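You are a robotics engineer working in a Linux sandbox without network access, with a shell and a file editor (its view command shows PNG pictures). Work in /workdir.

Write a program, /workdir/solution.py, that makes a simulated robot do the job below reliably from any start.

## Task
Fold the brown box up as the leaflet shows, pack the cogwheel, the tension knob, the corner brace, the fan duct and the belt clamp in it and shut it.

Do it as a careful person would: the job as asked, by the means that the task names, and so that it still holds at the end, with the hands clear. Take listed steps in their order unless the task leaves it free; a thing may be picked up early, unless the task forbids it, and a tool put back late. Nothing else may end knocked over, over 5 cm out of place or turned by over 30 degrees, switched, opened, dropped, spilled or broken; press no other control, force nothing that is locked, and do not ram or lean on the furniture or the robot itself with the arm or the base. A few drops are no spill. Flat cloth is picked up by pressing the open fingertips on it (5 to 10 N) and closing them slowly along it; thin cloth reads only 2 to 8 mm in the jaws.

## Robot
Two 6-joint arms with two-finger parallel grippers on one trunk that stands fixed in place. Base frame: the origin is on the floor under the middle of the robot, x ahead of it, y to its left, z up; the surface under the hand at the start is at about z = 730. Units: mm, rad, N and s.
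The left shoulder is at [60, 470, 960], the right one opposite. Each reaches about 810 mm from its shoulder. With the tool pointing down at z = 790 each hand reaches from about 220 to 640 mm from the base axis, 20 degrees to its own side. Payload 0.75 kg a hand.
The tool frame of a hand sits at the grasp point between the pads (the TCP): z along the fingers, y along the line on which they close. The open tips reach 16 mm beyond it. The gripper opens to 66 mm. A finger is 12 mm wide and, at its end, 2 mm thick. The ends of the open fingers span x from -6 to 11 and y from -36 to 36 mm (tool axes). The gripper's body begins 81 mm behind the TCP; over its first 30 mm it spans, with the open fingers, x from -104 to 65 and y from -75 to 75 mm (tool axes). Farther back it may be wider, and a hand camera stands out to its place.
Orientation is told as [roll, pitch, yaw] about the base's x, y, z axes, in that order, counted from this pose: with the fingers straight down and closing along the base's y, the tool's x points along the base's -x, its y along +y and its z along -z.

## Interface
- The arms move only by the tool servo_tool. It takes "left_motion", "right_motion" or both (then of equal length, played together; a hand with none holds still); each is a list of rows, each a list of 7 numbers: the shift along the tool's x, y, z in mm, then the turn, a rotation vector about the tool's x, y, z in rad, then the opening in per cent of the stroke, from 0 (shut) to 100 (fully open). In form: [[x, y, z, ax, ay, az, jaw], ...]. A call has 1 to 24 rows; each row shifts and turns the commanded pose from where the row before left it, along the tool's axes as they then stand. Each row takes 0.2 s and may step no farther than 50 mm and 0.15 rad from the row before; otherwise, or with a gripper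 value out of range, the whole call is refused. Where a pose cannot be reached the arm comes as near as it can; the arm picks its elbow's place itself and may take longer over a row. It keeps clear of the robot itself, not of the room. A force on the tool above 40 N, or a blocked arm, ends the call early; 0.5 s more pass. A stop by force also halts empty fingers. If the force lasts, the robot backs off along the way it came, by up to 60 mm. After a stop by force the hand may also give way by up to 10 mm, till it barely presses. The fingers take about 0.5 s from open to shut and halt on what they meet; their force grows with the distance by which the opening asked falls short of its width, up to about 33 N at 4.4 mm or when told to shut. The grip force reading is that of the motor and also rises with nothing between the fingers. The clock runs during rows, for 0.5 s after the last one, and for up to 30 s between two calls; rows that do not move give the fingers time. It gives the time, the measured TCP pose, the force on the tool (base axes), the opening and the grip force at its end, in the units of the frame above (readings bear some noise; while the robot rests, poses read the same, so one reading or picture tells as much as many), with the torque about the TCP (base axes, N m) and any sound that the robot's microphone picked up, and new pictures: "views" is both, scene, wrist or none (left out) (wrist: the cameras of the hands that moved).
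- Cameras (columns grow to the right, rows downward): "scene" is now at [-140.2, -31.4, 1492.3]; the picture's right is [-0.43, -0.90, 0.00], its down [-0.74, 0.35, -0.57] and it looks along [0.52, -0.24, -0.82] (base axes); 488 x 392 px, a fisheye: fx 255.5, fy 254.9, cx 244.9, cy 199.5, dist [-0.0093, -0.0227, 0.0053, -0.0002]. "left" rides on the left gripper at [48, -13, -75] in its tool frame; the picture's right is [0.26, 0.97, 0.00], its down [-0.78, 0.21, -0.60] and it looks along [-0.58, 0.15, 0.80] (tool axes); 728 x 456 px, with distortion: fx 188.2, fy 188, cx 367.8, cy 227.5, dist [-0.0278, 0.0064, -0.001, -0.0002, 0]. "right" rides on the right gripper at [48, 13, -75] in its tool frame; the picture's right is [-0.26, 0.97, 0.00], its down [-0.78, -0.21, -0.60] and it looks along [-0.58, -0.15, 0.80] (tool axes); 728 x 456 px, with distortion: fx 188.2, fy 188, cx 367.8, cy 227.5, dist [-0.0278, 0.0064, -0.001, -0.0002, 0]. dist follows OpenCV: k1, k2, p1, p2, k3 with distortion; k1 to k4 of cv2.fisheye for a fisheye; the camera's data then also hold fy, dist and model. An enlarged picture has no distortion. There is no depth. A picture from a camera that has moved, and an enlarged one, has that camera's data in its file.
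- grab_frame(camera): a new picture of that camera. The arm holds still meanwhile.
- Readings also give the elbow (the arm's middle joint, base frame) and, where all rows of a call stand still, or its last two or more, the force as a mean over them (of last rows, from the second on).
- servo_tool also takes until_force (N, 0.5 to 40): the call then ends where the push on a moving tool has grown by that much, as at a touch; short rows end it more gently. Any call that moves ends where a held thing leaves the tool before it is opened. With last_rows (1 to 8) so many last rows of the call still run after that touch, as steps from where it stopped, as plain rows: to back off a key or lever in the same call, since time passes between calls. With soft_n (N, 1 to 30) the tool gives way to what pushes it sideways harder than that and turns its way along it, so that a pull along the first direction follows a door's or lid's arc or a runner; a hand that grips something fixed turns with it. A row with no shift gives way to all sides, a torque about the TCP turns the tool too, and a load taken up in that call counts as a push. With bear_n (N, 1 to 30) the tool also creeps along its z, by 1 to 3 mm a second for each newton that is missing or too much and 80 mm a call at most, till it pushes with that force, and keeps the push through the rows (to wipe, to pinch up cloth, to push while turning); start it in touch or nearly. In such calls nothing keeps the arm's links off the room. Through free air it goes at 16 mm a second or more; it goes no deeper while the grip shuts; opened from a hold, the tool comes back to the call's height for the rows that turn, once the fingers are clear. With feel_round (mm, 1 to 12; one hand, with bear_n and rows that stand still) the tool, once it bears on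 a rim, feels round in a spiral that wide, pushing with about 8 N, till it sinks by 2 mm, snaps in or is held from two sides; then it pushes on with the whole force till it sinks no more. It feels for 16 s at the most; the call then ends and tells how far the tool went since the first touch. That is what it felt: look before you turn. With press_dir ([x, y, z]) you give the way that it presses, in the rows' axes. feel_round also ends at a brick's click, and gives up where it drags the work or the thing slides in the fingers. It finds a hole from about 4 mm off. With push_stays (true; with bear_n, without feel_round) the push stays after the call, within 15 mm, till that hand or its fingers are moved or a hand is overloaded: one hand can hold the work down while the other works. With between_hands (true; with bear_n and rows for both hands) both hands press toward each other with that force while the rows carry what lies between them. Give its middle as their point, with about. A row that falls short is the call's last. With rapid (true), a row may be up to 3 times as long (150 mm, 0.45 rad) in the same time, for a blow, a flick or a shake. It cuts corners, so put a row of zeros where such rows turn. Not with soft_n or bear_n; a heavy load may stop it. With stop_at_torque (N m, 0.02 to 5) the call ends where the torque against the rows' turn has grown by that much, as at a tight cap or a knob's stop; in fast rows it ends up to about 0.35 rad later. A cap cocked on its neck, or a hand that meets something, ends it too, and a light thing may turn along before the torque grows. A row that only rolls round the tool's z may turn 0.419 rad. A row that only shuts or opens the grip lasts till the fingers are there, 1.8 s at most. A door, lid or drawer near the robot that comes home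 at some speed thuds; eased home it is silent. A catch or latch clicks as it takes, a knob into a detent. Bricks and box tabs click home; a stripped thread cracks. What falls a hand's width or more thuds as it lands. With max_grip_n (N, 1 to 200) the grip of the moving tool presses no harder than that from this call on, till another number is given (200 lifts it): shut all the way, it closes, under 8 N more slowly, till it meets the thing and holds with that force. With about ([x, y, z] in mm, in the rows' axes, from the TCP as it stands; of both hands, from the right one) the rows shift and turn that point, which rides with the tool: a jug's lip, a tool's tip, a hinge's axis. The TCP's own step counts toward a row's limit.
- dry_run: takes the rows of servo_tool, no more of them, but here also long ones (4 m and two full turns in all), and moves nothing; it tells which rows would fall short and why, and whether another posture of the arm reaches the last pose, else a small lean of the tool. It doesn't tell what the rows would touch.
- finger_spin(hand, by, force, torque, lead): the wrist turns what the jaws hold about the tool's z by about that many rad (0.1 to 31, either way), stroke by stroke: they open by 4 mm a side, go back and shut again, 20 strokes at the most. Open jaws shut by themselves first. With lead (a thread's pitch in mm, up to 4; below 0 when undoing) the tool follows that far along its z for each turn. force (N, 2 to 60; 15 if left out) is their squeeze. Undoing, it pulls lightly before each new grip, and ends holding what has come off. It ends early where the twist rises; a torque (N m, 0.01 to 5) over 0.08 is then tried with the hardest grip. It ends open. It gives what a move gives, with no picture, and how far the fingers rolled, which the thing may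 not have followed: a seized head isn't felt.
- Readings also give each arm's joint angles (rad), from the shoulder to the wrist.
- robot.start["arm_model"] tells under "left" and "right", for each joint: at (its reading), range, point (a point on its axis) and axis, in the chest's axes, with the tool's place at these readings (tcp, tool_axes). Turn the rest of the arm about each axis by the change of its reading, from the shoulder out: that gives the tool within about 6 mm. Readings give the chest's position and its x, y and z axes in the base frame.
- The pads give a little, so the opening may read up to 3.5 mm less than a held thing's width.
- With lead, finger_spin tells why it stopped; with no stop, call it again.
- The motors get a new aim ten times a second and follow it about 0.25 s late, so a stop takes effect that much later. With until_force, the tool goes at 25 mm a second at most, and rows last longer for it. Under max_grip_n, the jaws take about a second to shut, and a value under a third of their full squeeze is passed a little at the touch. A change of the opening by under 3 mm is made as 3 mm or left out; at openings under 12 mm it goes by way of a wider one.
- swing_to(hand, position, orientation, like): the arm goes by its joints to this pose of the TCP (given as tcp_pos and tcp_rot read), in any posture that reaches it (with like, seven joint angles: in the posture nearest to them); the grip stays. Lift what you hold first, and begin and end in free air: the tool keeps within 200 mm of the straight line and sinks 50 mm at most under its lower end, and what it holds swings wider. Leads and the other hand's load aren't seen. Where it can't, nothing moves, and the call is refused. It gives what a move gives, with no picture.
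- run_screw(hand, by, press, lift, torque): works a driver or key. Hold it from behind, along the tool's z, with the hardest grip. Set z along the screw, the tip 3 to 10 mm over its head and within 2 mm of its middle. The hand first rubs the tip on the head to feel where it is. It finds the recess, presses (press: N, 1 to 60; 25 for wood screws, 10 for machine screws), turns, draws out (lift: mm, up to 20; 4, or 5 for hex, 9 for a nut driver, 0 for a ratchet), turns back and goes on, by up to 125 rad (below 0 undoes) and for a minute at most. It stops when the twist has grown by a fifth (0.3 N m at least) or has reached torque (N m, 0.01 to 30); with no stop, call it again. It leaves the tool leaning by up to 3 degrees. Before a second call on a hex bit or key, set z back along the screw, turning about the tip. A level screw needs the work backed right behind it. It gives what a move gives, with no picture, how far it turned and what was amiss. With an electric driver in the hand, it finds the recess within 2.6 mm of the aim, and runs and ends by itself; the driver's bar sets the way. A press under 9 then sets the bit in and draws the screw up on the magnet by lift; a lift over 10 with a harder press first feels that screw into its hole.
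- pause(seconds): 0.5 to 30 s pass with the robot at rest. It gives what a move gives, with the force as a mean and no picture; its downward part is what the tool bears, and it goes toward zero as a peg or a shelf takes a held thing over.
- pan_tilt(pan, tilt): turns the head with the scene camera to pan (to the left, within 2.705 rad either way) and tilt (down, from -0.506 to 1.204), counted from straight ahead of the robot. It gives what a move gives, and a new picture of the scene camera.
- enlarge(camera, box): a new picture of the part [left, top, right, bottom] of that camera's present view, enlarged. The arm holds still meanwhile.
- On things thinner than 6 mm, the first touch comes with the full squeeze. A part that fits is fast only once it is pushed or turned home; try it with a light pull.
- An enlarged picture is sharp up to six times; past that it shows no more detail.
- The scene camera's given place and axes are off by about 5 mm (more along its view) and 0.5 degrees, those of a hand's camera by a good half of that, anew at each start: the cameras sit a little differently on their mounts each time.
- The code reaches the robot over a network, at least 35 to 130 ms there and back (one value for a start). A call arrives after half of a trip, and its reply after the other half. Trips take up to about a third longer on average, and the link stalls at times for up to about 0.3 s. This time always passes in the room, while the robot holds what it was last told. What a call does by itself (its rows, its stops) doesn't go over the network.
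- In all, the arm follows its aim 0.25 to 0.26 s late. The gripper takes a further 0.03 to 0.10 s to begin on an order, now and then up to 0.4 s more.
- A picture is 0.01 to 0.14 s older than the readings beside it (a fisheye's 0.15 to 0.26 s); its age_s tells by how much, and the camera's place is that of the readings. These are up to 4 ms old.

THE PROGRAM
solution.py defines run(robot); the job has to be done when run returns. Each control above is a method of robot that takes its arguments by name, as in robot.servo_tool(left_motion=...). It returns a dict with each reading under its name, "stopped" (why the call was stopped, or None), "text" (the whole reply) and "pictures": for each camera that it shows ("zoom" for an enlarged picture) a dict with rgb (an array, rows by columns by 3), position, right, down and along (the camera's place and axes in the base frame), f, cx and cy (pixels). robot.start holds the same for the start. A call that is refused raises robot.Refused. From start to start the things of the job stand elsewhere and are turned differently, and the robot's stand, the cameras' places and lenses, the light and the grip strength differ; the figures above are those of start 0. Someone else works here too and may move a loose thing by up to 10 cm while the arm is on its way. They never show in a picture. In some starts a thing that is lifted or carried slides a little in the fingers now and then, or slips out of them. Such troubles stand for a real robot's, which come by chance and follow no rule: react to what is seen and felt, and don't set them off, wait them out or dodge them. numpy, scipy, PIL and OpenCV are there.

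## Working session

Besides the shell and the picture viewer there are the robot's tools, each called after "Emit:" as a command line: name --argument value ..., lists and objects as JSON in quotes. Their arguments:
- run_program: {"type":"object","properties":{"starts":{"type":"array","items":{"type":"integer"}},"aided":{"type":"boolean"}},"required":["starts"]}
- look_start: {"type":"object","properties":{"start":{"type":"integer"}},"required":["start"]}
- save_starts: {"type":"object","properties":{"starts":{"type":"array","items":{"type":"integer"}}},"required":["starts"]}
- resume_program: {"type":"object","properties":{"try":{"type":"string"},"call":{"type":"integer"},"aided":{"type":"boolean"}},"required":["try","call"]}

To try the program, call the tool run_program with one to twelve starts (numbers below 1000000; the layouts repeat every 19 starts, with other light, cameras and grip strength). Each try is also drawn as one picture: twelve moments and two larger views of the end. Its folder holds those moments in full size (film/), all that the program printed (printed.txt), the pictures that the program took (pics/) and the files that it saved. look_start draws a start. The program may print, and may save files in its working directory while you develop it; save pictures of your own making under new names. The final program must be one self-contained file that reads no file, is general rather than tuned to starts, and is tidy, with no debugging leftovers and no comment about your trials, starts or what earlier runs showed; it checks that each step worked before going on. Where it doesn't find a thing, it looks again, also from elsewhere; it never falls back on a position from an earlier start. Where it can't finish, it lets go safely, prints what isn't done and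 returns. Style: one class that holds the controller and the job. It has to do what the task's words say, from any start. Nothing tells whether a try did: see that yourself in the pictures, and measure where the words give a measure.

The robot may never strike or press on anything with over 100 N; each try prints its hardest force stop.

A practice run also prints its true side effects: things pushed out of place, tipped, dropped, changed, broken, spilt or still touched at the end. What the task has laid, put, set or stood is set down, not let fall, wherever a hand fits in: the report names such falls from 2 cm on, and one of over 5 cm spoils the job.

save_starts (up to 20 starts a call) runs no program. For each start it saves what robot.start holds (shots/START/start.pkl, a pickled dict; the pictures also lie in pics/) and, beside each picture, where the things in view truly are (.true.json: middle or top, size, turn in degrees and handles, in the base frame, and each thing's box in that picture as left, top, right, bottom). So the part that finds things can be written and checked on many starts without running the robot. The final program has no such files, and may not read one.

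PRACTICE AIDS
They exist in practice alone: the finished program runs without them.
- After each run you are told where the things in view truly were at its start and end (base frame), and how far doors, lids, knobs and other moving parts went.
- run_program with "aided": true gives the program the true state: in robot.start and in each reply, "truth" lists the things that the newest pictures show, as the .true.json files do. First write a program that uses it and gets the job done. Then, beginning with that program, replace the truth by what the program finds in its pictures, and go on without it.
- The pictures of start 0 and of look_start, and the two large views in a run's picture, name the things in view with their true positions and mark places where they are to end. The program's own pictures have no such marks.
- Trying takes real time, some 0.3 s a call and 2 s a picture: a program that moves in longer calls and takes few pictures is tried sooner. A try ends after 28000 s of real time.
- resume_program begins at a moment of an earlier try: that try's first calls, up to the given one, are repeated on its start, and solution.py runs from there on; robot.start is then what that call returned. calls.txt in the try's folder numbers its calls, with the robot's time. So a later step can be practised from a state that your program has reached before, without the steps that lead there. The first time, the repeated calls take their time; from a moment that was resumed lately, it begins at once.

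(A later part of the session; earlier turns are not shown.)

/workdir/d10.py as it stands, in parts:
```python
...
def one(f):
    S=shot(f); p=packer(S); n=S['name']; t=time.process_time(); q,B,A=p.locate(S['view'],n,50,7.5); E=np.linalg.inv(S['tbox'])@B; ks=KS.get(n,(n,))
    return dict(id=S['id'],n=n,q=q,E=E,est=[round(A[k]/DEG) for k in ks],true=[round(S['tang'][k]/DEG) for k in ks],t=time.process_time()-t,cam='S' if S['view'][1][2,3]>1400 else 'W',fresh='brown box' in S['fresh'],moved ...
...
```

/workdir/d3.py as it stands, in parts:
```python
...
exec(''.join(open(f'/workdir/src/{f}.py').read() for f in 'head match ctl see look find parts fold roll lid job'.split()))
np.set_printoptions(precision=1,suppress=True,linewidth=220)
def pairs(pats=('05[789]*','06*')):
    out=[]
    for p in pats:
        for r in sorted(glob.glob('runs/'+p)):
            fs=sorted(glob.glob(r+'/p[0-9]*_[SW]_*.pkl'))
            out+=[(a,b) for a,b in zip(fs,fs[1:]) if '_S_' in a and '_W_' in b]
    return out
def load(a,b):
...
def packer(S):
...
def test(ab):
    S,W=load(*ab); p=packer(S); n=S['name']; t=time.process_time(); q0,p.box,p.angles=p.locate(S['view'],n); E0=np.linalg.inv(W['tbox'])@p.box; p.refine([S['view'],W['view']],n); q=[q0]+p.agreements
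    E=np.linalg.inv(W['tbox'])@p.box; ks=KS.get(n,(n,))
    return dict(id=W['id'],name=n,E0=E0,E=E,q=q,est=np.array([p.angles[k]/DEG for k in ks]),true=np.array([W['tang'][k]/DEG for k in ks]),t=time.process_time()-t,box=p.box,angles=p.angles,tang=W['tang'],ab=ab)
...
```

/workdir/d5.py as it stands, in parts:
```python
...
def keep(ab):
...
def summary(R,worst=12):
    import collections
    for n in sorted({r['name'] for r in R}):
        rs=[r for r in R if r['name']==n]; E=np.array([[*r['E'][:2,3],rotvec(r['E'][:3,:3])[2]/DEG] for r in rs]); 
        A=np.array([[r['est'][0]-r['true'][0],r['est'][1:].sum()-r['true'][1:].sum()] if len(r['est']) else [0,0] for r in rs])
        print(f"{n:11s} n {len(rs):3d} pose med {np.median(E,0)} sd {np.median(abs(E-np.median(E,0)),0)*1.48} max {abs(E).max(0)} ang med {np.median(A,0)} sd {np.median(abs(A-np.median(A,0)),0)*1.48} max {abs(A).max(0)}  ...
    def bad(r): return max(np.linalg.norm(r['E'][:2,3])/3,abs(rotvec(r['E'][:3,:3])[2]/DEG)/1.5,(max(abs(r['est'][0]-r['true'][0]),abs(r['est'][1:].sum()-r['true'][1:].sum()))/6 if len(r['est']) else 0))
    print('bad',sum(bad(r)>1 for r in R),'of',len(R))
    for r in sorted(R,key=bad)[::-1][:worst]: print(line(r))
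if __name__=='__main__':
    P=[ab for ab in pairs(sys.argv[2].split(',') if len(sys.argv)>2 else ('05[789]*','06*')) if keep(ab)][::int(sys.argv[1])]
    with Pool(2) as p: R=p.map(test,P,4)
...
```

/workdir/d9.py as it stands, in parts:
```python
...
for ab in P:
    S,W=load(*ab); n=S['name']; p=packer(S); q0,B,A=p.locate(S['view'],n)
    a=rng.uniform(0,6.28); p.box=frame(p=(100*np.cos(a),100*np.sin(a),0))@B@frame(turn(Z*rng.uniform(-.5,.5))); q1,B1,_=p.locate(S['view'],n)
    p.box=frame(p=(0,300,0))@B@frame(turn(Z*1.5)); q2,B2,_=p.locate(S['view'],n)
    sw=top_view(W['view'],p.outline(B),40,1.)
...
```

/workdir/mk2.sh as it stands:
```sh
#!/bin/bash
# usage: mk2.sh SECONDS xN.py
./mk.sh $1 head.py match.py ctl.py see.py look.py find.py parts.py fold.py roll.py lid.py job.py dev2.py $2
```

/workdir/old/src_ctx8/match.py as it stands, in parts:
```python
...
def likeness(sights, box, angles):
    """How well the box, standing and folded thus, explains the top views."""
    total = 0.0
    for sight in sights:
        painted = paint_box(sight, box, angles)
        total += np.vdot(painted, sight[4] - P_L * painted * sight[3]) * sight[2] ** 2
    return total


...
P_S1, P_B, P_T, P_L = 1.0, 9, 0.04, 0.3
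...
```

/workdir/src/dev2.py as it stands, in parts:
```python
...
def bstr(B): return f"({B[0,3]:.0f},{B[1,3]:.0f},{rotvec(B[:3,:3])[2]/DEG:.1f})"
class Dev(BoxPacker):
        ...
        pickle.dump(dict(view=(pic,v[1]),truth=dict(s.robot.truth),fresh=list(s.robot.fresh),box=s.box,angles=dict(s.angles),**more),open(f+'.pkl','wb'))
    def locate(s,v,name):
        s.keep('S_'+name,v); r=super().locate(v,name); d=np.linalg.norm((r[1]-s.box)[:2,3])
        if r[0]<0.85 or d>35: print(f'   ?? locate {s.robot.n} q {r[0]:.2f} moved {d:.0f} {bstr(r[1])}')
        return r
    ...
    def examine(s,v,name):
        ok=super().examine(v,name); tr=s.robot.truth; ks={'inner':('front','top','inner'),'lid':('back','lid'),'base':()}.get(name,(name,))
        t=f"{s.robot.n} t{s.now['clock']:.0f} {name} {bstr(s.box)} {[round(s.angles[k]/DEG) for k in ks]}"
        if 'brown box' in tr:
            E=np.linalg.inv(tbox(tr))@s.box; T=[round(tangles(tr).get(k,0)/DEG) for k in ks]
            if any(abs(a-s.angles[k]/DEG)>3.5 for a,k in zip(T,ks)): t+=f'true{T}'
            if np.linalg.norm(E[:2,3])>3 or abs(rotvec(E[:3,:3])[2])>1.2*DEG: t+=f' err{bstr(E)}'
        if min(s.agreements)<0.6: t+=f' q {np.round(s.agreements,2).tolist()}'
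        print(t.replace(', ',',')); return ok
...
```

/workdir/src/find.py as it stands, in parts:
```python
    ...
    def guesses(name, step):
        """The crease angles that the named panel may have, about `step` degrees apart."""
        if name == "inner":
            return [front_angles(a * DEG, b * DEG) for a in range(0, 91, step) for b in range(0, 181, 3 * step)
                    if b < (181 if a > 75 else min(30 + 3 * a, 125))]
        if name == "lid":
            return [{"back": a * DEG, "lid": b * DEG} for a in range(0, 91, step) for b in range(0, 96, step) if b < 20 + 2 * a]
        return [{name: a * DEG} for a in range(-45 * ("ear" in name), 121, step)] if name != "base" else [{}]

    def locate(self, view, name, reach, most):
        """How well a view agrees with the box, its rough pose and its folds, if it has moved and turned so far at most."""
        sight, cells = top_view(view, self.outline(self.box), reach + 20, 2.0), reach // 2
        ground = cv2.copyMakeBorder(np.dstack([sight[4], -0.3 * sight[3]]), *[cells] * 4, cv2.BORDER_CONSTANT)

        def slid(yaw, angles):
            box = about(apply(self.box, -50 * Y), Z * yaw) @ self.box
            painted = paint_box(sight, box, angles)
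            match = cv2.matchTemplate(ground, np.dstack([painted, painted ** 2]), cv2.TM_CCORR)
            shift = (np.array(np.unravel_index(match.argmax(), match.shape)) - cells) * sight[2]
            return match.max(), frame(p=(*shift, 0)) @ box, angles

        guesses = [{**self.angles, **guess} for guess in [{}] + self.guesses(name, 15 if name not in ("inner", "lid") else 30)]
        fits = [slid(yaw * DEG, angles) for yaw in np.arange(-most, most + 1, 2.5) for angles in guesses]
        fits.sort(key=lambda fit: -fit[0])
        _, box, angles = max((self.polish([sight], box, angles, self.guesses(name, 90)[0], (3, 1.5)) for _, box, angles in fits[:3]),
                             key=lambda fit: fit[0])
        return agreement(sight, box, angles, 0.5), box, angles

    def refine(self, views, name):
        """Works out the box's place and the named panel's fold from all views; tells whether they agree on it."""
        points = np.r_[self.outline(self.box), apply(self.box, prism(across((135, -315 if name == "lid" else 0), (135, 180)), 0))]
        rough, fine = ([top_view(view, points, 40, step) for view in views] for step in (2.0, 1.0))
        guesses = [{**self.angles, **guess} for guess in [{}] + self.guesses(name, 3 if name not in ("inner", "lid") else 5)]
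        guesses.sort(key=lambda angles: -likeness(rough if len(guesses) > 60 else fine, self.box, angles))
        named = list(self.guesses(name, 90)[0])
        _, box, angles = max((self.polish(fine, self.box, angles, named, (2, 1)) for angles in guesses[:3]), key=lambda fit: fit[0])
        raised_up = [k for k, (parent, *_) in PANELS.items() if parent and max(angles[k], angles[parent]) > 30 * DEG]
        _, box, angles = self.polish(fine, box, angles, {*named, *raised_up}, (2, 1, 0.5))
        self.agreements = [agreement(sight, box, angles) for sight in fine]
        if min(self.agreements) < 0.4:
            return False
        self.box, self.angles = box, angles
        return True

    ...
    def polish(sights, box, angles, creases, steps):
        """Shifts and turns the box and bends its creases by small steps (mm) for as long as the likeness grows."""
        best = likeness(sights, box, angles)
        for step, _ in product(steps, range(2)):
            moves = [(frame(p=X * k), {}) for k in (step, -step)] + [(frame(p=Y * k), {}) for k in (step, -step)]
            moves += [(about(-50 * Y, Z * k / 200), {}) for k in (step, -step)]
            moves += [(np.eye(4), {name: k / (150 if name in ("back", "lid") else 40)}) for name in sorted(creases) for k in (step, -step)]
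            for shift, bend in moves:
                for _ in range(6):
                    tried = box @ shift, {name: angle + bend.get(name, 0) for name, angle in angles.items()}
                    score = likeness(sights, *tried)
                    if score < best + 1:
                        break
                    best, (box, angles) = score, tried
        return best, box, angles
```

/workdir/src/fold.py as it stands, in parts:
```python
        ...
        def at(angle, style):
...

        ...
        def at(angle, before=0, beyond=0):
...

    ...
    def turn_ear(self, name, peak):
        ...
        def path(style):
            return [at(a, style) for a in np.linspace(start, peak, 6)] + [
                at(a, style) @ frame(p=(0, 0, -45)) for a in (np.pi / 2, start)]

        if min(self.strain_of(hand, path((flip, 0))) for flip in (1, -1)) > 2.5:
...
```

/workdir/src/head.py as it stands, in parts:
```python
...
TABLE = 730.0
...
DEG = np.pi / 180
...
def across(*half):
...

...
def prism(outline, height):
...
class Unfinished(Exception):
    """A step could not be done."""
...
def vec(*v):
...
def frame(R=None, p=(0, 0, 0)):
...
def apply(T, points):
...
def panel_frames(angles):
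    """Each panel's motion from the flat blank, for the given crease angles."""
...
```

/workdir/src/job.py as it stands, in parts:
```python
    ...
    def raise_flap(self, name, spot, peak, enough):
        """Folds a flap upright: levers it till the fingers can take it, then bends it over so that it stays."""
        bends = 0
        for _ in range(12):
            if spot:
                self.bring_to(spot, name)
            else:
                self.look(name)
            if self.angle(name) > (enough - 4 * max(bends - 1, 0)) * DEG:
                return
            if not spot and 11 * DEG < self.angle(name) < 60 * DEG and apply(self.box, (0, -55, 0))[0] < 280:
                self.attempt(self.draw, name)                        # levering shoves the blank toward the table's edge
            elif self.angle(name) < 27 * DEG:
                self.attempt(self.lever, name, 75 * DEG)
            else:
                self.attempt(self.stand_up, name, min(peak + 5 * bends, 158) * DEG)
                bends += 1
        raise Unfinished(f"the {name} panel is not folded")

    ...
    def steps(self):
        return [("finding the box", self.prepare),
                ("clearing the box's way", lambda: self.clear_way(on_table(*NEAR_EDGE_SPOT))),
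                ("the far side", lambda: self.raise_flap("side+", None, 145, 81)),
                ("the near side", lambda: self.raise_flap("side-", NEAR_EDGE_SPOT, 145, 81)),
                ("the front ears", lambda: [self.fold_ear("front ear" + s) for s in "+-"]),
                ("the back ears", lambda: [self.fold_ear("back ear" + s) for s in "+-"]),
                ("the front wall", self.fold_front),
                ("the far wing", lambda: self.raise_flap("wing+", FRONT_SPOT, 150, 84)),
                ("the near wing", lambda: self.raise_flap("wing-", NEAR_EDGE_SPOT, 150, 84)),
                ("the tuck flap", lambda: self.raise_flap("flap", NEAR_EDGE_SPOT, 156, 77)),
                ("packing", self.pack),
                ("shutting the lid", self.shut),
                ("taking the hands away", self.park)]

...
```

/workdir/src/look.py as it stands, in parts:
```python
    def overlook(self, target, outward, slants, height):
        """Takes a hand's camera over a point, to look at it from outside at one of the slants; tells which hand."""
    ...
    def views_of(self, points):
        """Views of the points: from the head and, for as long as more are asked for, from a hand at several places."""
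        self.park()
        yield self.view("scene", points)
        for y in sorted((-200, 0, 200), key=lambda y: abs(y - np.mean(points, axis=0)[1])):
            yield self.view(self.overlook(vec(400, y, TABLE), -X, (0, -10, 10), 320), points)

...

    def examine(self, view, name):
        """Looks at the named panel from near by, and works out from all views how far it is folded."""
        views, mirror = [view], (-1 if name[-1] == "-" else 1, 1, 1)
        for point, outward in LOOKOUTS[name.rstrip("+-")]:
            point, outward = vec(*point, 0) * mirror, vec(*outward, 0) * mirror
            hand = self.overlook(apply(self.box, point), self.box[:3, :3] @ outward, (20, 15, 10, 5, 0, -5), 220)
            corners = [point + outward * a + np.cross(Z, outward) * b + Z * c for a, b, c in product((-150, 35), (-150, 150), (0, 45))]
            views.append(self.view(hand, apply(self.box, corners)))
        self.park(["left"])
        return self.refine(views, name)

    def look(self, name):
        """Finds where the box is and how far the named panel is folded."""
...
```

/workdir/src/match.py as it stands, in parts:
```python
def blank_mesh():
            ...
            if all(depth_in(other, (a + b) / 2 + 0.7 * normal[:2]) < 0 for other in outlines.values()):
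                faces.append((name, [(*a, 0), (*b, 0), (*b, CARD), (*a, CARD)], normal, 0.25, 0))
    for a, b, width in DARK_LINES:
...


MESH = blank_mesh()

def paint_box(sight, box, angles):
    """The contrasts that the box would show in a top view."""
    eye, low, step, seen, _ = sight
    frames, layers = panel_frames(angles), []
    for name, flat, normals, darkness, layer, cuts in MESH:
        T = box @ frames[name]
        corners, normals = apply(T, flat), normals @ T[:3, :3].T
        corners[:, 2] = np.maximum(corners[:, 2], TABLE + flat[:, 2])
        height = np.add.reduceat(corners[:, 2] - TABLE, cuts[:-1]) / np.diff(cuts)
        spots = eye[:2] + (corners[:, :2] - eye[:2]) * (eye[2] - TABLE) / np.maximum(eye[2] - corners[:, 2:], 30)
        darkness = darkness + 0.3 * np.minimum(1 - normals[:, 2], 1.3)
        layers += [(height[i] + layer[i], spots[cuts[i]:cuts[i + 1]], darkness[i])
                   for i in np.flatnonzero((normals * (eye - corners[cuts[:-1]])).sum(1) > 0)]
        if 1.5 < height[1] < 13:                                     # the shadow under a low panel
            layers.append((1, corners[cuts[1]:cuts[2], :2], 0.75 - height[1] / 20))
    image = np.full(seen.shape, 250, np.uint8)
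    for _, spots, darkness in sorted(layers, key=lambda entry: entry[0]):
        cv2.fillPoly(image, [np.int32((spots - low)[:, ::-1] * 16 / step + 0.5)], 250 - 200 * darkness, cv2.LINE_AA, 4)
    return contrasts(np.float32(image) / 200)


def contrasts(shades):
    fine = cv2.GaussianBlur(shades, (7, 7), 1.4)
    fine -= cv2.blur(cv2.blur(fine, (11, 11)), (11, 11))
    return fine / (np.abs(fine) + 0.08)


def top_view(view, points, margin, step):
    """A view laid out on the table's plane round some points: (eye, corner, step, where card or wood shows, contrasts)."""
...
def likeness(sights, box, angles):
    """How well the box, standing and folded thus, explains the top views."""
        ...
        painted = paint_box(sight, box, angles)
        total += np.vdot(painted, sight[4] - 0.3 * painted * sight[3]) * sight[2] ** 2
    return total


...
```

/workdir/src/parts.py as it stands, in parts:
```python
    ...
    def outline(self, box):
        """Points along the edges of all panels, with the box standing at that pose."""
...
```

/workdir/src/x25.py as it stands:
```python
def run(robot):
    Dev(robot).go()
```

View /workdir/v/a.png

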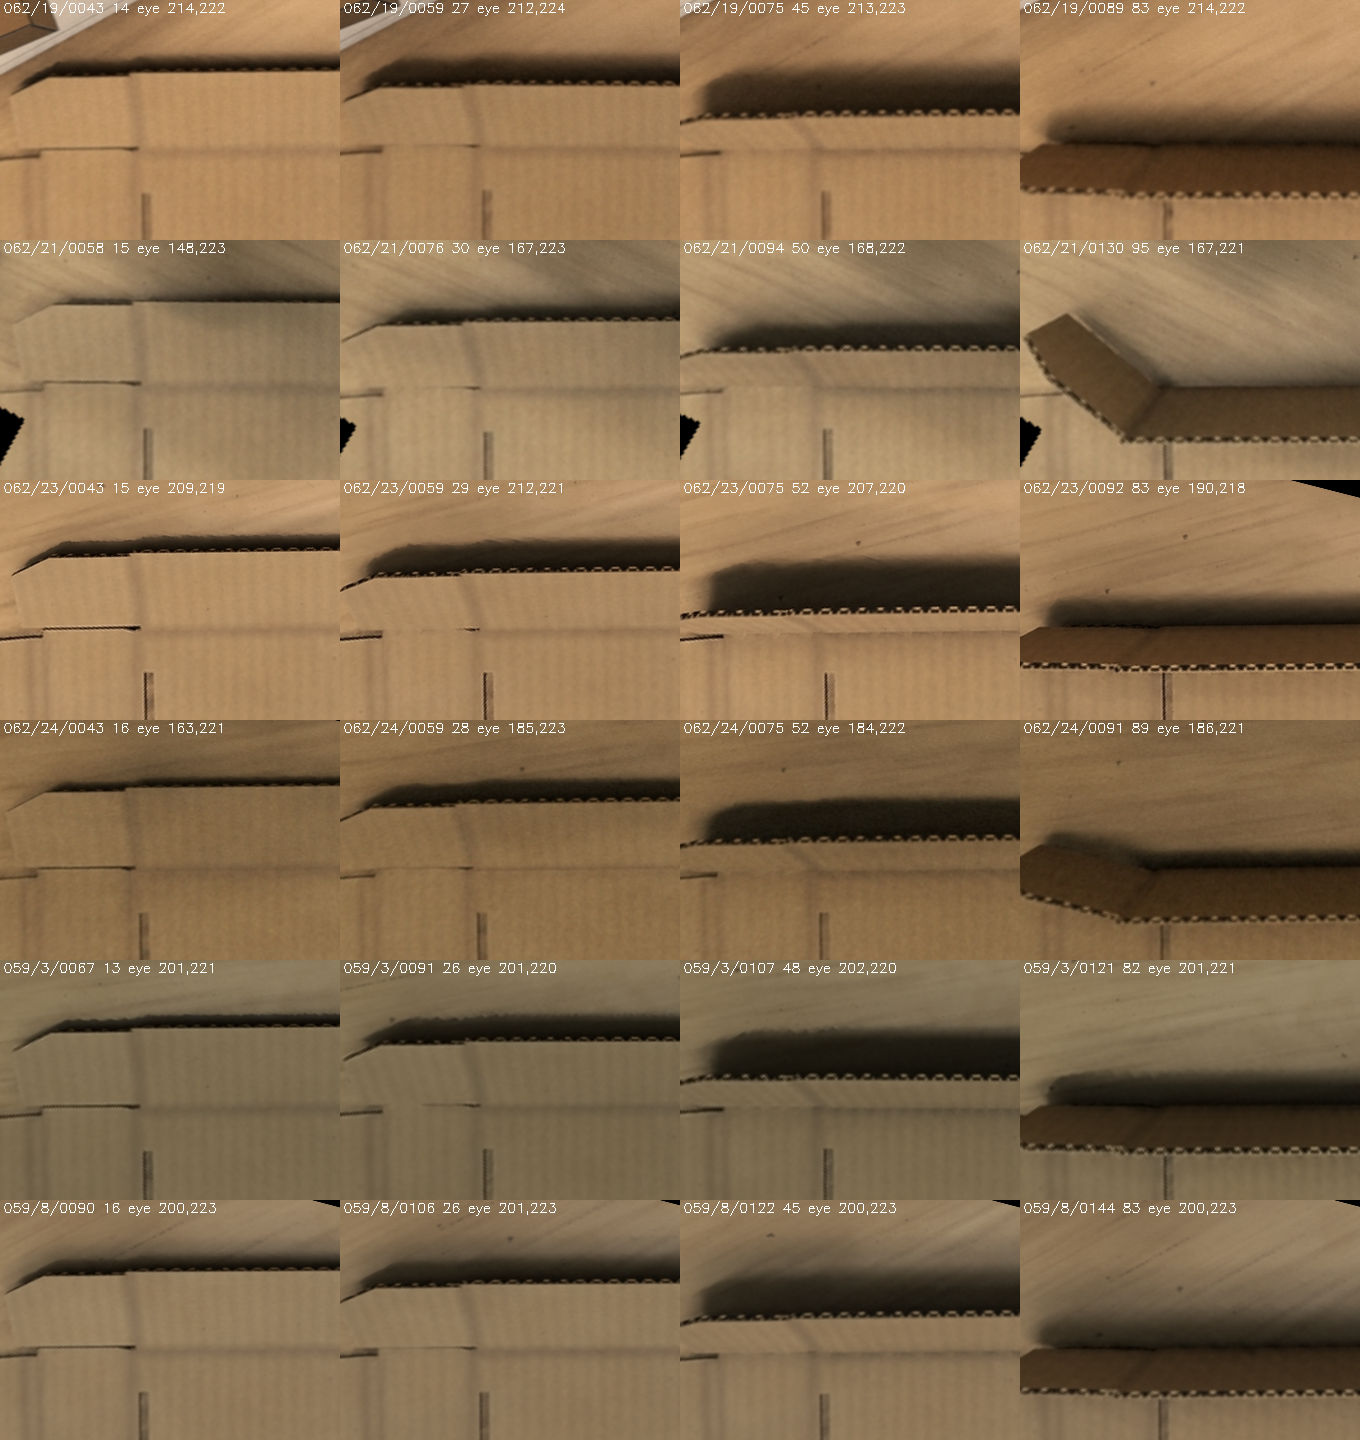

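```bash
cd /workdir && cat > d13.py <<'E'
from d3 import *
from scipy.optimize import minimize
from multiprocessing import Pool
def mesh_kinds():
    out=[]
    for name,flat,normals,dark,layer,cuts in MESH:
        kind=np.array([0 if d==0 else (1 if abs(n[0])>.5 else 2) if l==0 else 3 if d<.1 else 4 for n,d,l in zip(normals,dark,layer)]); out.append((name,flat,normals,kind,layer,cuts))
    return out
MK=mesh_kinds()
N=['flute','plain','crease','slot','t1','t2','nx','ny','sh','sig','ramp','ox','oy','wood','etilt','fade']
x0=np.array([.25,.25,.07,.3,.2,.3,0,0,.8,4,8,0,0,0,1,0]); sc=np.array([.1,.1,.03,.1,.1,.1,.1,.1,.2,1.5,3,.1,.1,.05,.3,.3])
def paint(sight,box,angles,x):
    P=dict(zip(N,x)); eye,low,step,seen,_=sight; frames,layers=panel_frames(angles),[]; K=np.array([0,*x[:4]])
    image=np.full(seen.shape,int(230-120*P['wood']),np.uint8)
    def fill(spots,d): cv2.fillPoly(image,[np.int32((spots-low)[:,::-1]*16/step+.5)],float(np.clip(230-120*d,0,255)),cv2.LINE_AA,4)
    for name,flat,normals,kind,layer,cuts in MK:
        T=box@frames[name]; corners,normals=apply(T,flat),normals@T[:3,:3].T
        corners[:,2]=np.maximum(corners[:,2],TABLE+flat[:,2]); height=np.add.reduceat(corners[:,2]-TABLE,cuts[:-1])/np.diff(cuts)
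        spots=eye[:2]+(corners[:,:2]-eye[:2])*(eye[2]-TABLE)/np.maximum(eye[2]-corners[:,2:],30)
        u=np.minimum(1-normals[:,2],1.3); d=K[kind]+(P['t1']*u+P['t2']*u*u+P['nx']*normals[:,0]+P['ny']*normals[:,1])*np.where((kind==1)|(kind==2),P['etilt'],1)
        layers+=[(height[i]+layer[i],spots[cuts[i]:cuts[i+1]],d[i]) for i in np.flatnonzero((normals*(eye-corners[cuts[:-1]])).sum(1)>0)]
        if height[1]>.5: c=corners[cuts[1]:cuts[2]]; fill(c[:,:2]+(c[:,2:]-TABLE)*(P['ox'],P['oy']),P['sh']*min(height[1]/max(P['ramp'],.1),1)*np.exp(-P['fade']*height[1]/40))
    image=cv2.GaussianBlur(image,(0,0),max(P['sig'],.5)/step)
    for _,spots,d in sorted(layers,key=lambda e:e[0]): fill(spots,d)
    return contrasts(np.float32(image)/120)
def prep(ab):
    S,W=load(*ab); p=packer(S); p.angles={**S['angles'],**W['tang']}; B=W['tbox']; pts=p.outline(B)
    s=[top_view(v['view'],pts,15,1.) for v in (S,W)]
    _,B,A=p.polish(s,B,p.angles,[],(1,.5)); return [(x,B,A,S['name'],k) for k,x in enumerate(s)]
def ncc(D,x):
    r=[]
    for s,B,A,_,_ in D: p=paint(s,B,A,x)*s[3]; r.append((np.vdot(p,s[4])/np.sqrt(np.vdot(p,p)*np.vdot(s[4],s[4])),np.vdot(p,s[4])/np.vdot(p,p),(2*np.vdot(p,s[4])-np.vdot(p,p))/np.vdot(s[4],s[4])))
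    return np.array(r)
def half(a): return ncc(D[a[0]::2],a[1])
if __name__=='__main__':
    P=pairs(('05[789]*','06*')); by={}
    for ab in P: by.setdefault(ab[0].split('_S_')[1][:-4],[]).append(ab)
    P=[ab for k,v in by.items() for ab in v[::max(1,len(v)//(14 if 'side' in k or k=='inner' else 4))]]
    with Pool(2) as p: D=sum(p.map(prep,P),[])
    D=D[0::4]+D[1::4]+D[2::4]+D[3::4]; print(len(D)); pickle.dump(D,open('/tmp/D.pkl','wb'))
    old=np.array([(np.vdot(p,s[4])/np.sqrt(np.vdot(p,p)*np.vdot(s[4],s[4]))) for s,B,A,_,_ in D for p in [paint_box(s,B,A)*s[3]]]); print('old ncc',old.mean())
    with Pool(2) as p:
        f=lambda x:np.concatenate(p.map(half,[(0,x),(1,x)])).mean(0)
        x=x0.copy(); best=f(x); print('start',best*100)
        for st in (1,1,1,.5,.5):
            for i in range(len(x)):
                for k in (1,-1):
                    for _ in range(4):
                        y=x.copy(); y[i]+=k*st*sc[i]; v=f(y)
                        if v[2]<=best[2]+1e-4: break
                        x,best=y,v
            print(best*100,{n:round(float(v),2) for n,v in zip(N,x)},flush=True)
E
time python3 d13.py
```

```text
184
old ncc 0.6123056
start [61.6 85.7 36.4]
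[64.2 97.4 41.3] {'flute': 0.35, 'plain': 0.25, 'crease': 0.07, 'slot': 0.3, 't1': 0.1, 't2': 0.3, 'nx': 0.0, 'ny': 0.0, 'sh': 0.4, 'sig': 5.5, 'ramp': 2.0, 'ox': 0.1, 'oy': 0.0, 'wood': 0.0, 'etilt': 0.7, 'fade': 0.0}
[64.2 97.4 41.3] {'flute': 0.35, 'plain': 0.25, 'crease': 0.07, 'slot': 0.3, 't1': 0.1, 't2': 0.3, 'nx': 0.0, 'ny': 0.0, 'sh': 0.4, 'sig': 5.5, 'ramp': 2.0, 'ox': 0.1, 'oy': 0.0, 'wood': 0.0, 'etilt': 0.7, 'fade': 0.0}
[64.2 97.4 41.3] {'flute': 0.35, 'plain': 0.25, 'crease': 0.07, 'slot': 0.3, 't1': 0.1, 't2': 0.3, 'nx': 0.0, 'ny': 0.0, 'sh': 0.4, 'sig': 5.5, 'ramp': 2.0, 'ox': 0.1, 'oy': 0.0, 'wood': 0.0, 'etilt': 0.7, 'fade': 0.0}
[64.4 96.9 41.6] {'flute': 0.35, 'plain': 0.25, 'crease': 0.07, 'slot': 0.3, 't1': 0.1, 't2': 0.3, 'nx': 0.0, 'ny': 0.0, 'sh': 0.5, 'sig': 5.5, 'ramp': 2.0, 'ox': 0.1, 'oy': 0.0, 'wood': 0.03, 'etilt': 0.85, 'fade': 0.0}
[64.5 96.6 41.6] {'flute': 0.35, 'plain': 0.25, 'crease': 0.07, 'slot': 0.3, 't1': 0.1, 't2': 0.3, 'nx': 0.0, 'ny': 0.0, 'sh': 0.5, 'sig': 5.5, 'ramp': 2.0, 'ox': 0.05, 'oy': 0.0, 'wood': 0.03, 'etilt': 0.85, 'fade': 0.0}
real	1m9.788s
user	2m14.021s
sys	0m1.564s
```

```bash
cd /workdir && python3 - <<'E'
s=open('src/match.py').read()
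s=s.replace("normal, 0.25, 0))","normal, 0.3, 0))")
a=s.index('def paint_box'); b=s.index('def contrasts')
s=s[:a]+'''def paint_box(sight, box, angles):
    """The contrasts that the box would show in a top view: soft shadows first, then its faces from the lowest up."""
    eye, low, step, seen, _ = sight
    frames, faces, image = panel_frames(angles), [], np.full(seen.shape, 250, np.uint8)

    def fill(spots, darkness):
        cv2.fillPoly(image, [np.int32((spots - low)[:, ::-1] * 16 / step + 0.5)], 250 - 150 * darkness, cv2.LINE_AA, 4)

    for name, flat, normals, darkness, layer, cuts in MESH:
        T = box @ frames[name]
        corners, normals = apply(T, flat), normals @ T[:3, :3].T
        corners[:, 2] = np.maximum(corners[:, 2], TABLE + flat[:, 2])
        height = np.add.reduceat(corners[:, 2] - TABLE, cuts[:-1]) / np.diff(cuts)
        spots = eye[:2] + (corners[:, :2] - eye[:2]) * (eye[2] - TABLE) / np.maximum(eye[2] - corners[:, 2:], 30)
        slope = np.minimum(1 - normals[:, 2], 1.3)
        darkness = darkness + 0.1 * slope + 0.3 * slope ** 2
        faces += [(height[i] + layer[i], spots[cuts[i]:cuts[i + 1]], darkness[i])
                  for i in np.flatnonzero((normals * (eye - corners[cuts[:-1]])).sum(1) > 0)]
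        if height[1] > 0.5:
            fill(corners[cuts[1]:cuts[2], :2], P_SH * min(height[1] / P_RAMP, 1))
    image = cv2.blur(cv2.blur(image, (int(P_BL / step) | 1,) * 2), (int(P_BL / step) | 1,) * 2)
    for _, spots, darkness in sorted(faces, key=lambda face: face[0]):
        fill(spots, darkness)
    return contrasts(np.float32(image) / 150)


'''+s[b:]
s=s.replace("sight[4] - 0.3 * painted","sight[4] - P_L * painted")
s+="\nP_SH,P_RAMP,P_BL,P_L=0.5,3,13,0.5\n"
open('src/match.py','w').write(s)
s=open('src/find.py').read().replace("-0.3 * sight[3]","-P_L * sight[3]"); open('src/find.py','w').write(s)
s=open('d3.py').read().replace("p.locate(S['view'],n);","p.locate(S['view'],n,50,7.5);")
s=s.replace("if '_S_' in a and '_W_' in b]","if '_S_' in a and '_W_' in b and 'inside' not in b]")
s=s.replace("np.set_printoptions","for kv in os.environ.get('P','').split(): exec('P_'+kv)\nnp.set_printoptions",1)
open('d3.py','w').write(s)
s=open('d5.py').read()
s=s.replace("if keep(ab)][::int(sys.argv[1])]","if keep(ab)]; P=[ab for i,ab in enumerate(P) if i%int(sys.argv[1])==0 or ('/06' in ab[0] and i%max(1,int(sys.argv[1])//3)==0)]")
s=s.replace("    import collections\n","    R=[r for r in R if not (r['name']=='side-' and r['box'][0,3]<368)]\n")
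open('d5.py','w').write(s)
E
time python3 d10.py 1 '062*' | grep -v ' W '; time python3 d5.py 4
```

```text
72 t 0.6451511950555557 q [ 68.1  74.8  96.1 106. ]
062/19/0176 S side- q 0.78 (-0.5,-1.4,0.3) [54] [53]  moved (-45.5,-10.7,6.0)
062/19/0185 S side- q 0.76 (-0.1,0.1,-0.1) [54] [53]  moved (-45.5,-10.7,6.0)
062/21/0023 S base q 1.13 (6.3,-2.4,-0.1) [] []  moved (-6.3,2.4,0.1)
062/21/0133 S side- q 0.74 (-1.9,1.0,0.1) [6] [0]  moved (-1.7,0.8,-0.1)
062/21/0141 S side- q 0.76 (0.7,0.0,-0.4) [-11] [0]  moved (-2.3,1.5,0.0)
062/23/0113 S side+ q 0.68 (0.8,-0.9,0.6) [84] [83]  moved (-1.8,-2.5,-0.6)
062/24/0023 S base q 1.07 (0.4,4.7,0.1) [] []  moved (-0.4,-4.7,-0.1)
062/24/0113 S side+ q 0.69 (1.6,-0.6,1.9) [92] [89]  moved (-1.7,0.4,-0.6)
back ear+   n   4 pose med [ 0.3  0.  -0.2] sd [0.1 0.7 0.1] max [0.4 0.6 0.4] ang med [0. 0.] sd [1.3 0. ] max [2.6 0. ] qmin [95.2 88.7 74.2]
back ear-   n   3 pose med [ 0.8 -0.4 -0.3] sd [0.1 0.6 0.4] max [ 1.7 19.6 17.6] ang med [-0.1  0. ] sd [2.2 0. ] max [177.9   0. ] qmin [24.6  8.1  7.6]
base        n   9 pose med [ 1.1 -1.  -0.1] sd [0.1 0.  0.1] max [1.3 1.5 0.2] ang med [0. 0.] sd [0. 0.] max [0 0] qmin [106.7  99.3  85.3]
flap        n   5 pose med [ 1.8 -0.6  0. ] sd [0.4 0.1 0.2] max [2.  1.5 0.6] ang med [-0.3  0. ] sd [1.8 0. ] max [2.4 0. ] qmin [100.7  97.1  80.9]
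front ear+  n  13 pose med [ 0.8  0.  -0.3] sd [0.4 0.1 0.2] max [1.6 0.9 0.7] ang med [0.2 0. ] sd [1.1 0. ] max [2.8 0. ] qmin [86.8 89.2 65.2]
front ear-  n   6 pose med [ 0.9  0.4 -0.3] sd [0.6 0.6 0.6] max [57.2 64.1 34. ] ang med [-0.6  0. ] sd [1.5 0. ] max [63.6  0. ] qmin [ 8.7  3.  17.1]
inner       n  26 pose med [ 0.7  0.5 -0.3] sd [0.5 0.7 0.5] max [1.6 1.4 0.9] ang med [ 0.  -0.7] sd [0.9 4.3] max [ 5.  46.1] qmin [90.9 83.9 77.2]
lid         n   3 pose med [ 1.3  0.5 -0.1] sd [0.1 0.6 0.3] max [1.3 1.  0.4] ang med [ 1.5 -0.4] sd [2.3 0.7] max [88.   4.3] qmin [108.8  97.6  95.9]
side+       n  40 pose med [ 0.  -0.   0.1] sd [0.8 0.7 0.5] max [ 3.  44.6  0.9] ang med [-1.3  0. ] sd [2.2 0. ] max [109.4   0. ] qmin [67.2 55.6 28.8]
side-       n  27 pose med [-0.1  0.  -0. ] sd [0.6 0.4 0.4] max [1.4 1.  0.9] ang med [-1.1  0. ] sd [1.9 0. ] max [4.3 0. ] qmin [76.  88.7 90. ]
wing+       n   7 pose med [ 1.6 -0.7 -0.4] sd [0.1 0.4 0.3] max [2.  1.  0.7] ang med [-1.5  0. ] sd [1. 0.] max [3.8 0. ] qmin [105.6  95.4  70.6]
wing-       n   5 pose med [ 1.1 -1.  -0.4] sd [0.4 0.1 0.6] max [2.  1.1 0.9] ang med [-0.8  0. ] sd [3. 0.] max [5.8 0. ] qmin [104.3 103.1  99.4]
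bad 15 of 148
059/8/0400 back ear- E0 (1.7,19.6,-17.6) E (1.7,19.6,-17.6) [-112] true [66] q 0.25 0.08 0.08 t 2
059/8/0268 front ear- E0 (-57.2,64.1,34.0) E (-57.2,64.1,34.0) [0] true [64] q 0.09 0.03 0.17 t 3
062/24/0091 side+ E0 (-0.4,0.1,0.5) E (0.6,-0.9,0.5) [-21] true [89] q 0.87 0.79 0.59 t 2
062/21/0130 side+ E0 (-3.0,44.6,0.5) E (-3.0,44.6,0.5) [81] true [95] q 1.03 0.56 0.29 t 2
061/1/0741 lid E0 (4.0,0.4,-1.0) E (1.3,0.5,-0.1) [88 88] true [ 0 88] q 1.09 1.19 0.96 t 5
061/1/0360 inner E0 (0.7,-0.5,-0.8) E (0.4,-0.0,-0.5) [90 91 41] true [89 81 98] q 1.00 1.04 0.93 t 3
060/1/0359 inner E0 (1.7,-0.0,-0.8) E (1.6,0.5,-0.6) [90 93 40] true [89 81 98] q 0.98 1.01 0.92 t 3
057/1/0363 inner E0 (0.3,1.1,-1.0) E (0.5,0.1,-0.7) [56  3  9] true [51 10 11] q 1.08 1.01 0.78 t 3
059/3/0560 inner E0 (0.0,1.0,-1.0) E (0.8,-0.0,-0.7) [52 77 10] true [52 23 73] q 1.07 1.00 0.86 t 3
059/8/0501 inner E0 (-0.4,3.0,0.7) E (1.0,1.0,0.3) [54  4  4] true [50  7 10] q 0.92 0.84 0.82 t 3
061/1/0368 inner E0 (0.4,-0.0,-0.4) E (0.4,-0.0,-0.4) [ 89  83 104] true [89 90 89] q 1.10 1.00 0.95 t 3
059/6/0428 inner E0 (0.8,1.1,-0.4) E (1.3,1.1,-0.4) [54 76 15] true [52 25 74] q 1.08 0.96 0.92 t 3
real	0m24.029s
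user	0m47.325s
sys	0m0.215s

real	3m6.265s
user	6m3.151s
sys	0m3.833s
```

```bash
cd /workdir && python3 - <<'E'
s=open('src/find.py').read()
s=s.replace('''        return [{name: a * DEG} for a in range(-45 * ("ear" in name), 121, step)] if name != "base" else [{}]
''','''        if "side" in name:                                           # bending a side over may bend its ears back
            return [{name: a * DEG, "front ear" + name[-1]: b * DEG, "back ear" + name[-1]: b * DEG}
                    for a in range(0, 106, step) for b in (0, -13, -26, -39) if a > 70 or b == 0]
        return [{name: a * DEG} for a in range(-45 * ("ear" in name), 121, step)] if name != "base" else [{}]
''')
s=s.replace("{name: angle + bend.get(name, 0) for name, angle in angles.items()}","{k: max(a + bend.get(k, 0), -(\"ear\" in k)) for k, a in angles.items()}")
s=s.replace("guesses.sort(key=lambda angles: -likeness(rough if len(guesses) > 60 else fine, self.box, angles))","guesses.sort(key=lambda angles: -likeness(rough, self.box, angles))")
open('src/find.py','w').write(s)
s=open('src/look.py').read()
a=s.index('        for y in sorted('); b=s.index('    def examine')
s=s[:a]+'''        for x in (260, 420):
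            yield self.view(self.overlook(vec(x, np.mean(points, axis=0)[1], TABLE), -X, (0, 10, -10), 330), points)

    def glance(self, name):
        """Finds the box, wherever it has been pushed; gives the view that showed it."""
        for margin in (0, 100):
            for view in self.views_of(apply(self.box, prism(across((150 + margin, -330 - margin), (150 + margin, 190 + margin)), 50))):
                fit = self.locate(view, name, 50, 7.5)
                if fit[0] < 0.85:
                    fit = max(fit, self.locate(view, name, 130, 50), key=lambda fit: fit[0])
                if fit[0] > 0.62:
                    _, self.box, self.angles = fit
                    return view
        raise Unfinished("the box is not to be seen")

'''+s[b:]
open('src/look.py','w').write(s)
s=open('src/fold.py').read()
s=s.replace('''            return [at(a, style) for a in np.linspace(start, peak, 6)] + [
                at(a, style) @ frame(p=(0, 0, -45)) for a in (np.pi / 2, start)]
''','''            above = [at(a, style) @ frame(p=(0, 0, -45)) for a in (start, np.pi / 2)]
            return [above[0], *(at(a, style) for a in np.linspace(start, peak, 6)), above[1]]
''')
open('src/fold.py','w').write(s)
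s=open('src/job.py').read()
s=s.replace('min(peak + 5 * bends, 158) * DEG)','min(peak + 5 * bends, 145 if "side" in name else 158) * DEG)')
s=s.replace('None, 145, 81)','None, 145, 78)').replace('NEAR_EDGE_SPOT, 145, 81)','NEAR_EDGE_SPOT, 145, 78)')
open('src/job.py','w').write(s)
s=open('src/dev2.py').read()
s=s.replace('''    def locate(s,v,name):
        s.keep('S_'+name,v); r=super().locate(v,name);''','''    def locate(s,v,name,reach,most):
        if reach<100: s.keep('S_'+name,v)
        r=super().locate(v,name,reach,most);''')
open('src/dev2.py','w').write(s)
s=open('d3.py').read().replace("q0,p.box,p.angles=p.locate(S['view'],n,50,7.5);","fit=p.locate(S['view'],n,50,7.5); q0,p.box,p.angles=fit if fit[0]>.85 else max(fit,p.locate(S['view'],n,130,50),key=lambda f:f[0]);"); open('d3.py','w').write(s)
s=open('d9.py').read().replace("q0,B,A=p.locate(S['view'],n)","q0,B,A=p.locate(S['view'],n,50,7.5)").replace("q1,B1,_=p.locate(S['view'],n)","qn=p.locate(S['view'],n,50,7.5)[0]; t=time.time(); q1,B1,_=p.locate(S['view'],n,130,50); t=time.time()-t").replace("q2,B2,_=p.locate(S['view'],n)","q2,B2,_=p.locate(S['view'],n,130,50)")
s=s[:s.index("    sw=")]+"    print(W['id'],n,f'{q0:.2f} moved: narrow {qn:.2f} wide {q1:.2f}',bstr(np.linalg.inv(B)@B1),f't {t:.0f} wrong {q2:.2f}',flush=True)\n"
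s=s.replace("[::23]","[::37]")
open('d9.py','w').write(s)
E
(python3 d9.py > /tmp/d9.txt &) ; python3 d3.py 062_start24/p0091 062_start21/p0108 062_start23/p0092 059_start8/p0400 059_start8/p0268; sleep 150; cat /tmp/d9.txt
```

```text
062/24/0091 side+ E0 (0.2,-1.2,0.4) E (0.9,-0.2,0.7) [90] true [89] q 1.02 0.93 0.75 t 3
057/1/0026 side+ 1.09 moved: narrow 0.12 wide 1.09 (1.4,0.3,-0.3) t 8 wrong 0.16
057/1/0490 inner 1.07 moved: narrow 0.14 wide 1.09 (0.8,-0.8,0.2) t 5 wrong 0.15
057/17/0120 side- 1.18 moved: narrow 0.16 wide 1.19 (-1.0,-0.9,0.3) t 8 wrong 0.22
057/6/0358 inner 1.05 moved: narrow 0.30 wide 1.01 (1.6,0.5,-0.2) t 4 wrong 0.10
058/29/0085 side+ 1.02 moved: narrow 0.07 wide 1.10 (1.8,-0.6,-0.5) t 9 wrong 0.14
058/54/0192 side- 1.04 moved: narrow 0.11 wide 1.03 (-0.1,0.5,0.2) t 8 wrong 0.17
059/1/0318 inner 1.11 moved: narrow 0.13 wide 1.11 (-0.1,-0.1,-0.1) t 4 wrong 0.15
059/3/0210 front ear+ 1.12 moved: narrow 0.32 wide 1.10 (0.9,-0.9,0.1) t 6 wrong 0.18
059/6/0111 side- 1.00 moved: narrow 0.24 wide 1.04 (0.7,0.1,-0.1) t 8 wrong 0.18Traceback (most recent call last):
  File "/workdir/d3.py", line 37, in <module>
    ab=[p for p in pairs() if f in p[0] or f in p[1]][0]; r=test(ab); print(line(r)); ims+=show(*load(*ab),r['box'],r['angles'])
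       ~~~~~~~~~~~~~~~~~~~~~~~~~~~~~~~~~~~~~~~~~~~~~~^^^
IndexError: list index out of range
```

View /workdir/v/a.png

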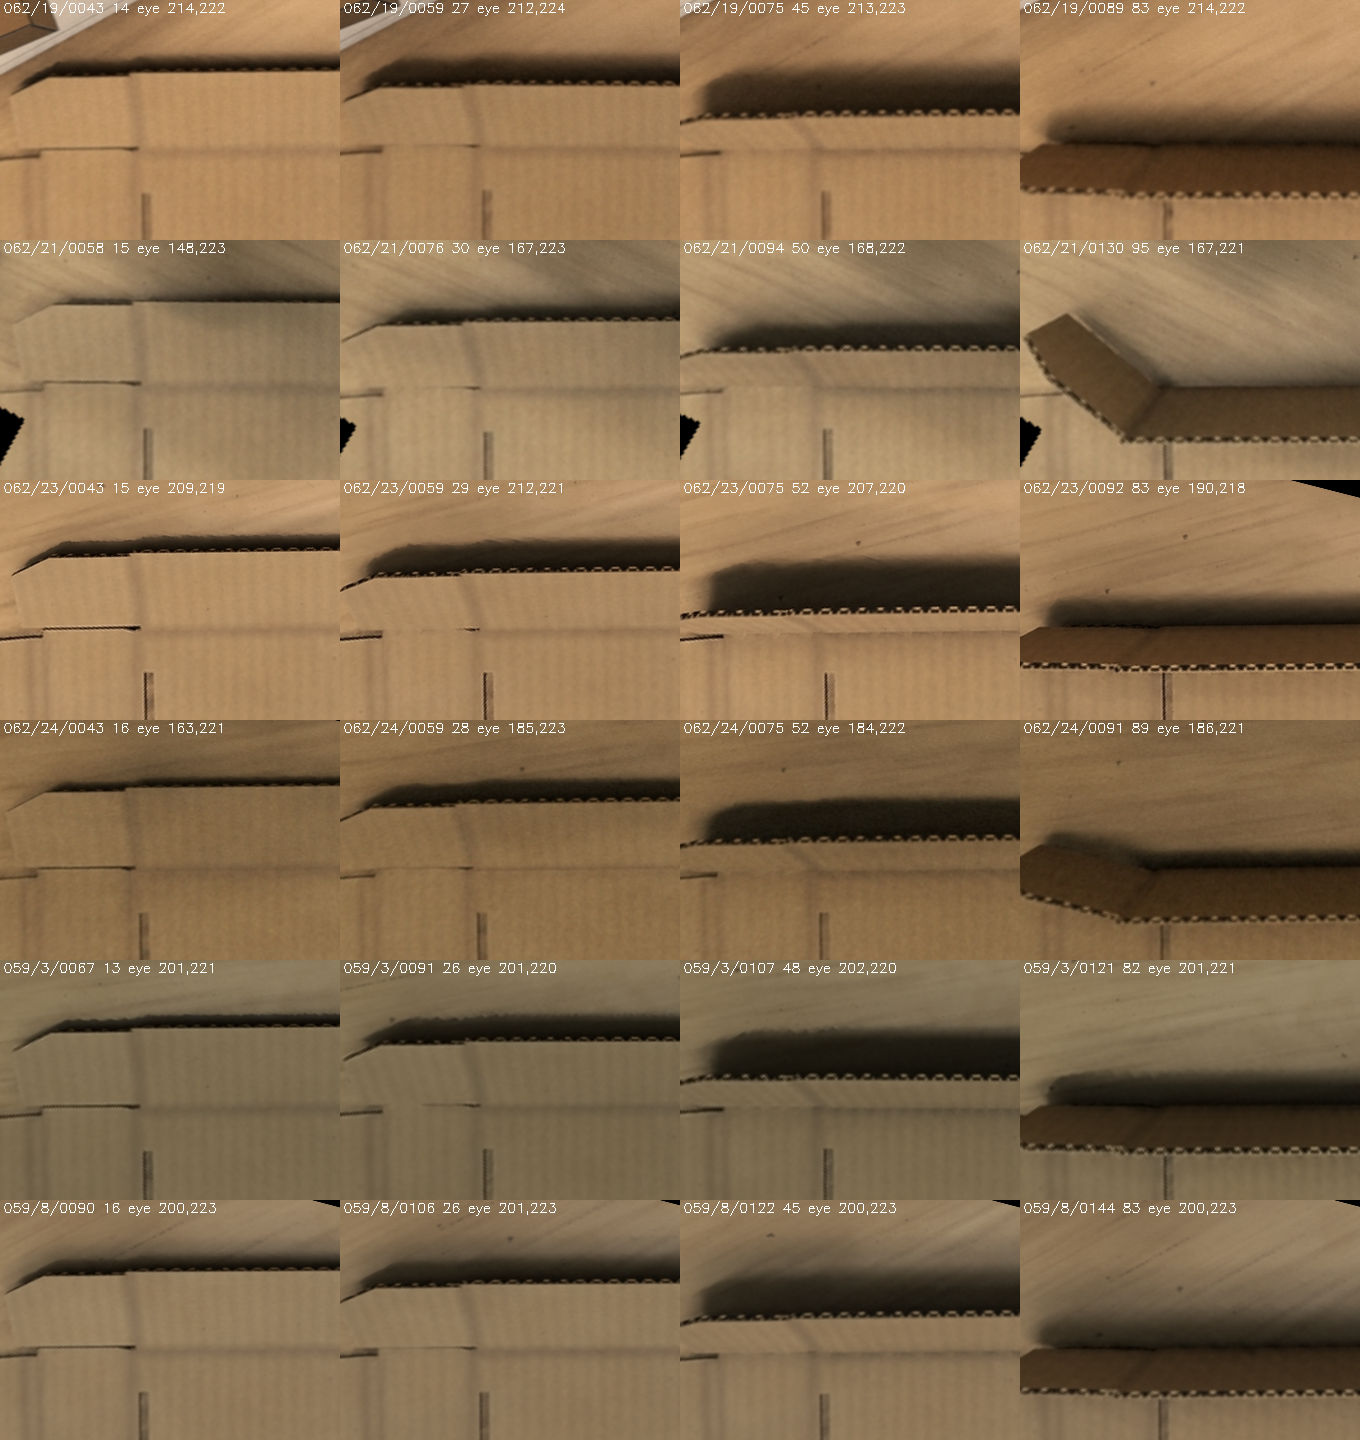

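```bash
cd /workdir && python3 - <<'E'
s=open('src/match.py').read()
s=s.replace("P_SH * min(height[1] / P_RAMP, 1)","min(height[1] / 6, 0.5)")
s=s.replace("    image = cv2.blur(cv2.blur(image, (int(P_BL / step) | 1,) * 2), (int(P_BL / step) | 1,) * 2)\n","    width = int(13 / step) | 1\n    image = cv2.blur(cv2.blur(image, (width, width)), (width, width))\n")
s=s.replace("P_L * painted","0.5 * painted").replace("\nP_SH,P_RAMP,P_BL,P_L=0.5,3,13,0.5\n","")
open('src/match.py','w').write(s)
s=open('src/find.py').read().replace("-P_L * sight[3]","-0.5 * sight[3]"); open('src/find.py','w').write(s)
s=open('src/look.py').read().replace("fit[0] < 0.85","fit[0] < 0.75").replace("fit[0] > 0.62","fit[0] > 0.55"); open('src/look.py','w').write(s)
s=open('src/dev2.py').read().replace("np.round(s.agreements,2).tolist()","[round(100*float(a)) for a in s.agreements]").replace("r[0]<0.85","r[0]<0.8"); open('src/dev2.py','w').write(s)
E
grep -n "P_" src/match.py src/find.py; python3 d5.py 1 '062*' | tail -8; ./mk2.sh 4500 x25.py
```

```text
062/24/0059 side+ E0 (1.2,-0.2,0.4) E (0.9,0.3,0.9) [27] true [28] q 1.00 0.92 1.23 t 3
062/19/0115 side- E0 (0.0,-0.3,0.0) E (-0.2,-0.3,-0.3) [4] true [0] q 0.88 0.90 0.96 t 3
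062/21/0198 side- E0 (0.2,-0.0,-1.2) E (-1.2,0.0,-0.8) [86] true [86] q 0.95 0.94 1.04 t 3
062/24/0091 side+ E0 (0.2,-1.2,0.4) E (0.9,-0.2,0.7) [90] true [89] q 1.02 0.93 0.75 t 3
062/21/0183 side- E0 (0.0,0.0,-0.9) E (-0.2,0.0,-0.6) [32] true [34] q 0.96 0.95 0.97 t 3
062/23/0075 side+ E0 (-0.3,-1.3,0.3) E (-0.4,-1.3,0.4) [50] true [52] q 1.15 0.89 1.31 t 3
062/21/0130 side+ E0 (2.7,-0.0,-0.3) E (1.2,-0.5,0.2) [94] true [95] q 1.23 0.99 1.04 t 3
062/23/0043 side+ E0 (-0.5,-1.0,0.4) E (0.0,-0.5,0.4) [12] true [15] q 1.09 1.03 1.29 t 3
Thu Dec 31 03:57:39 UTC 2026
```

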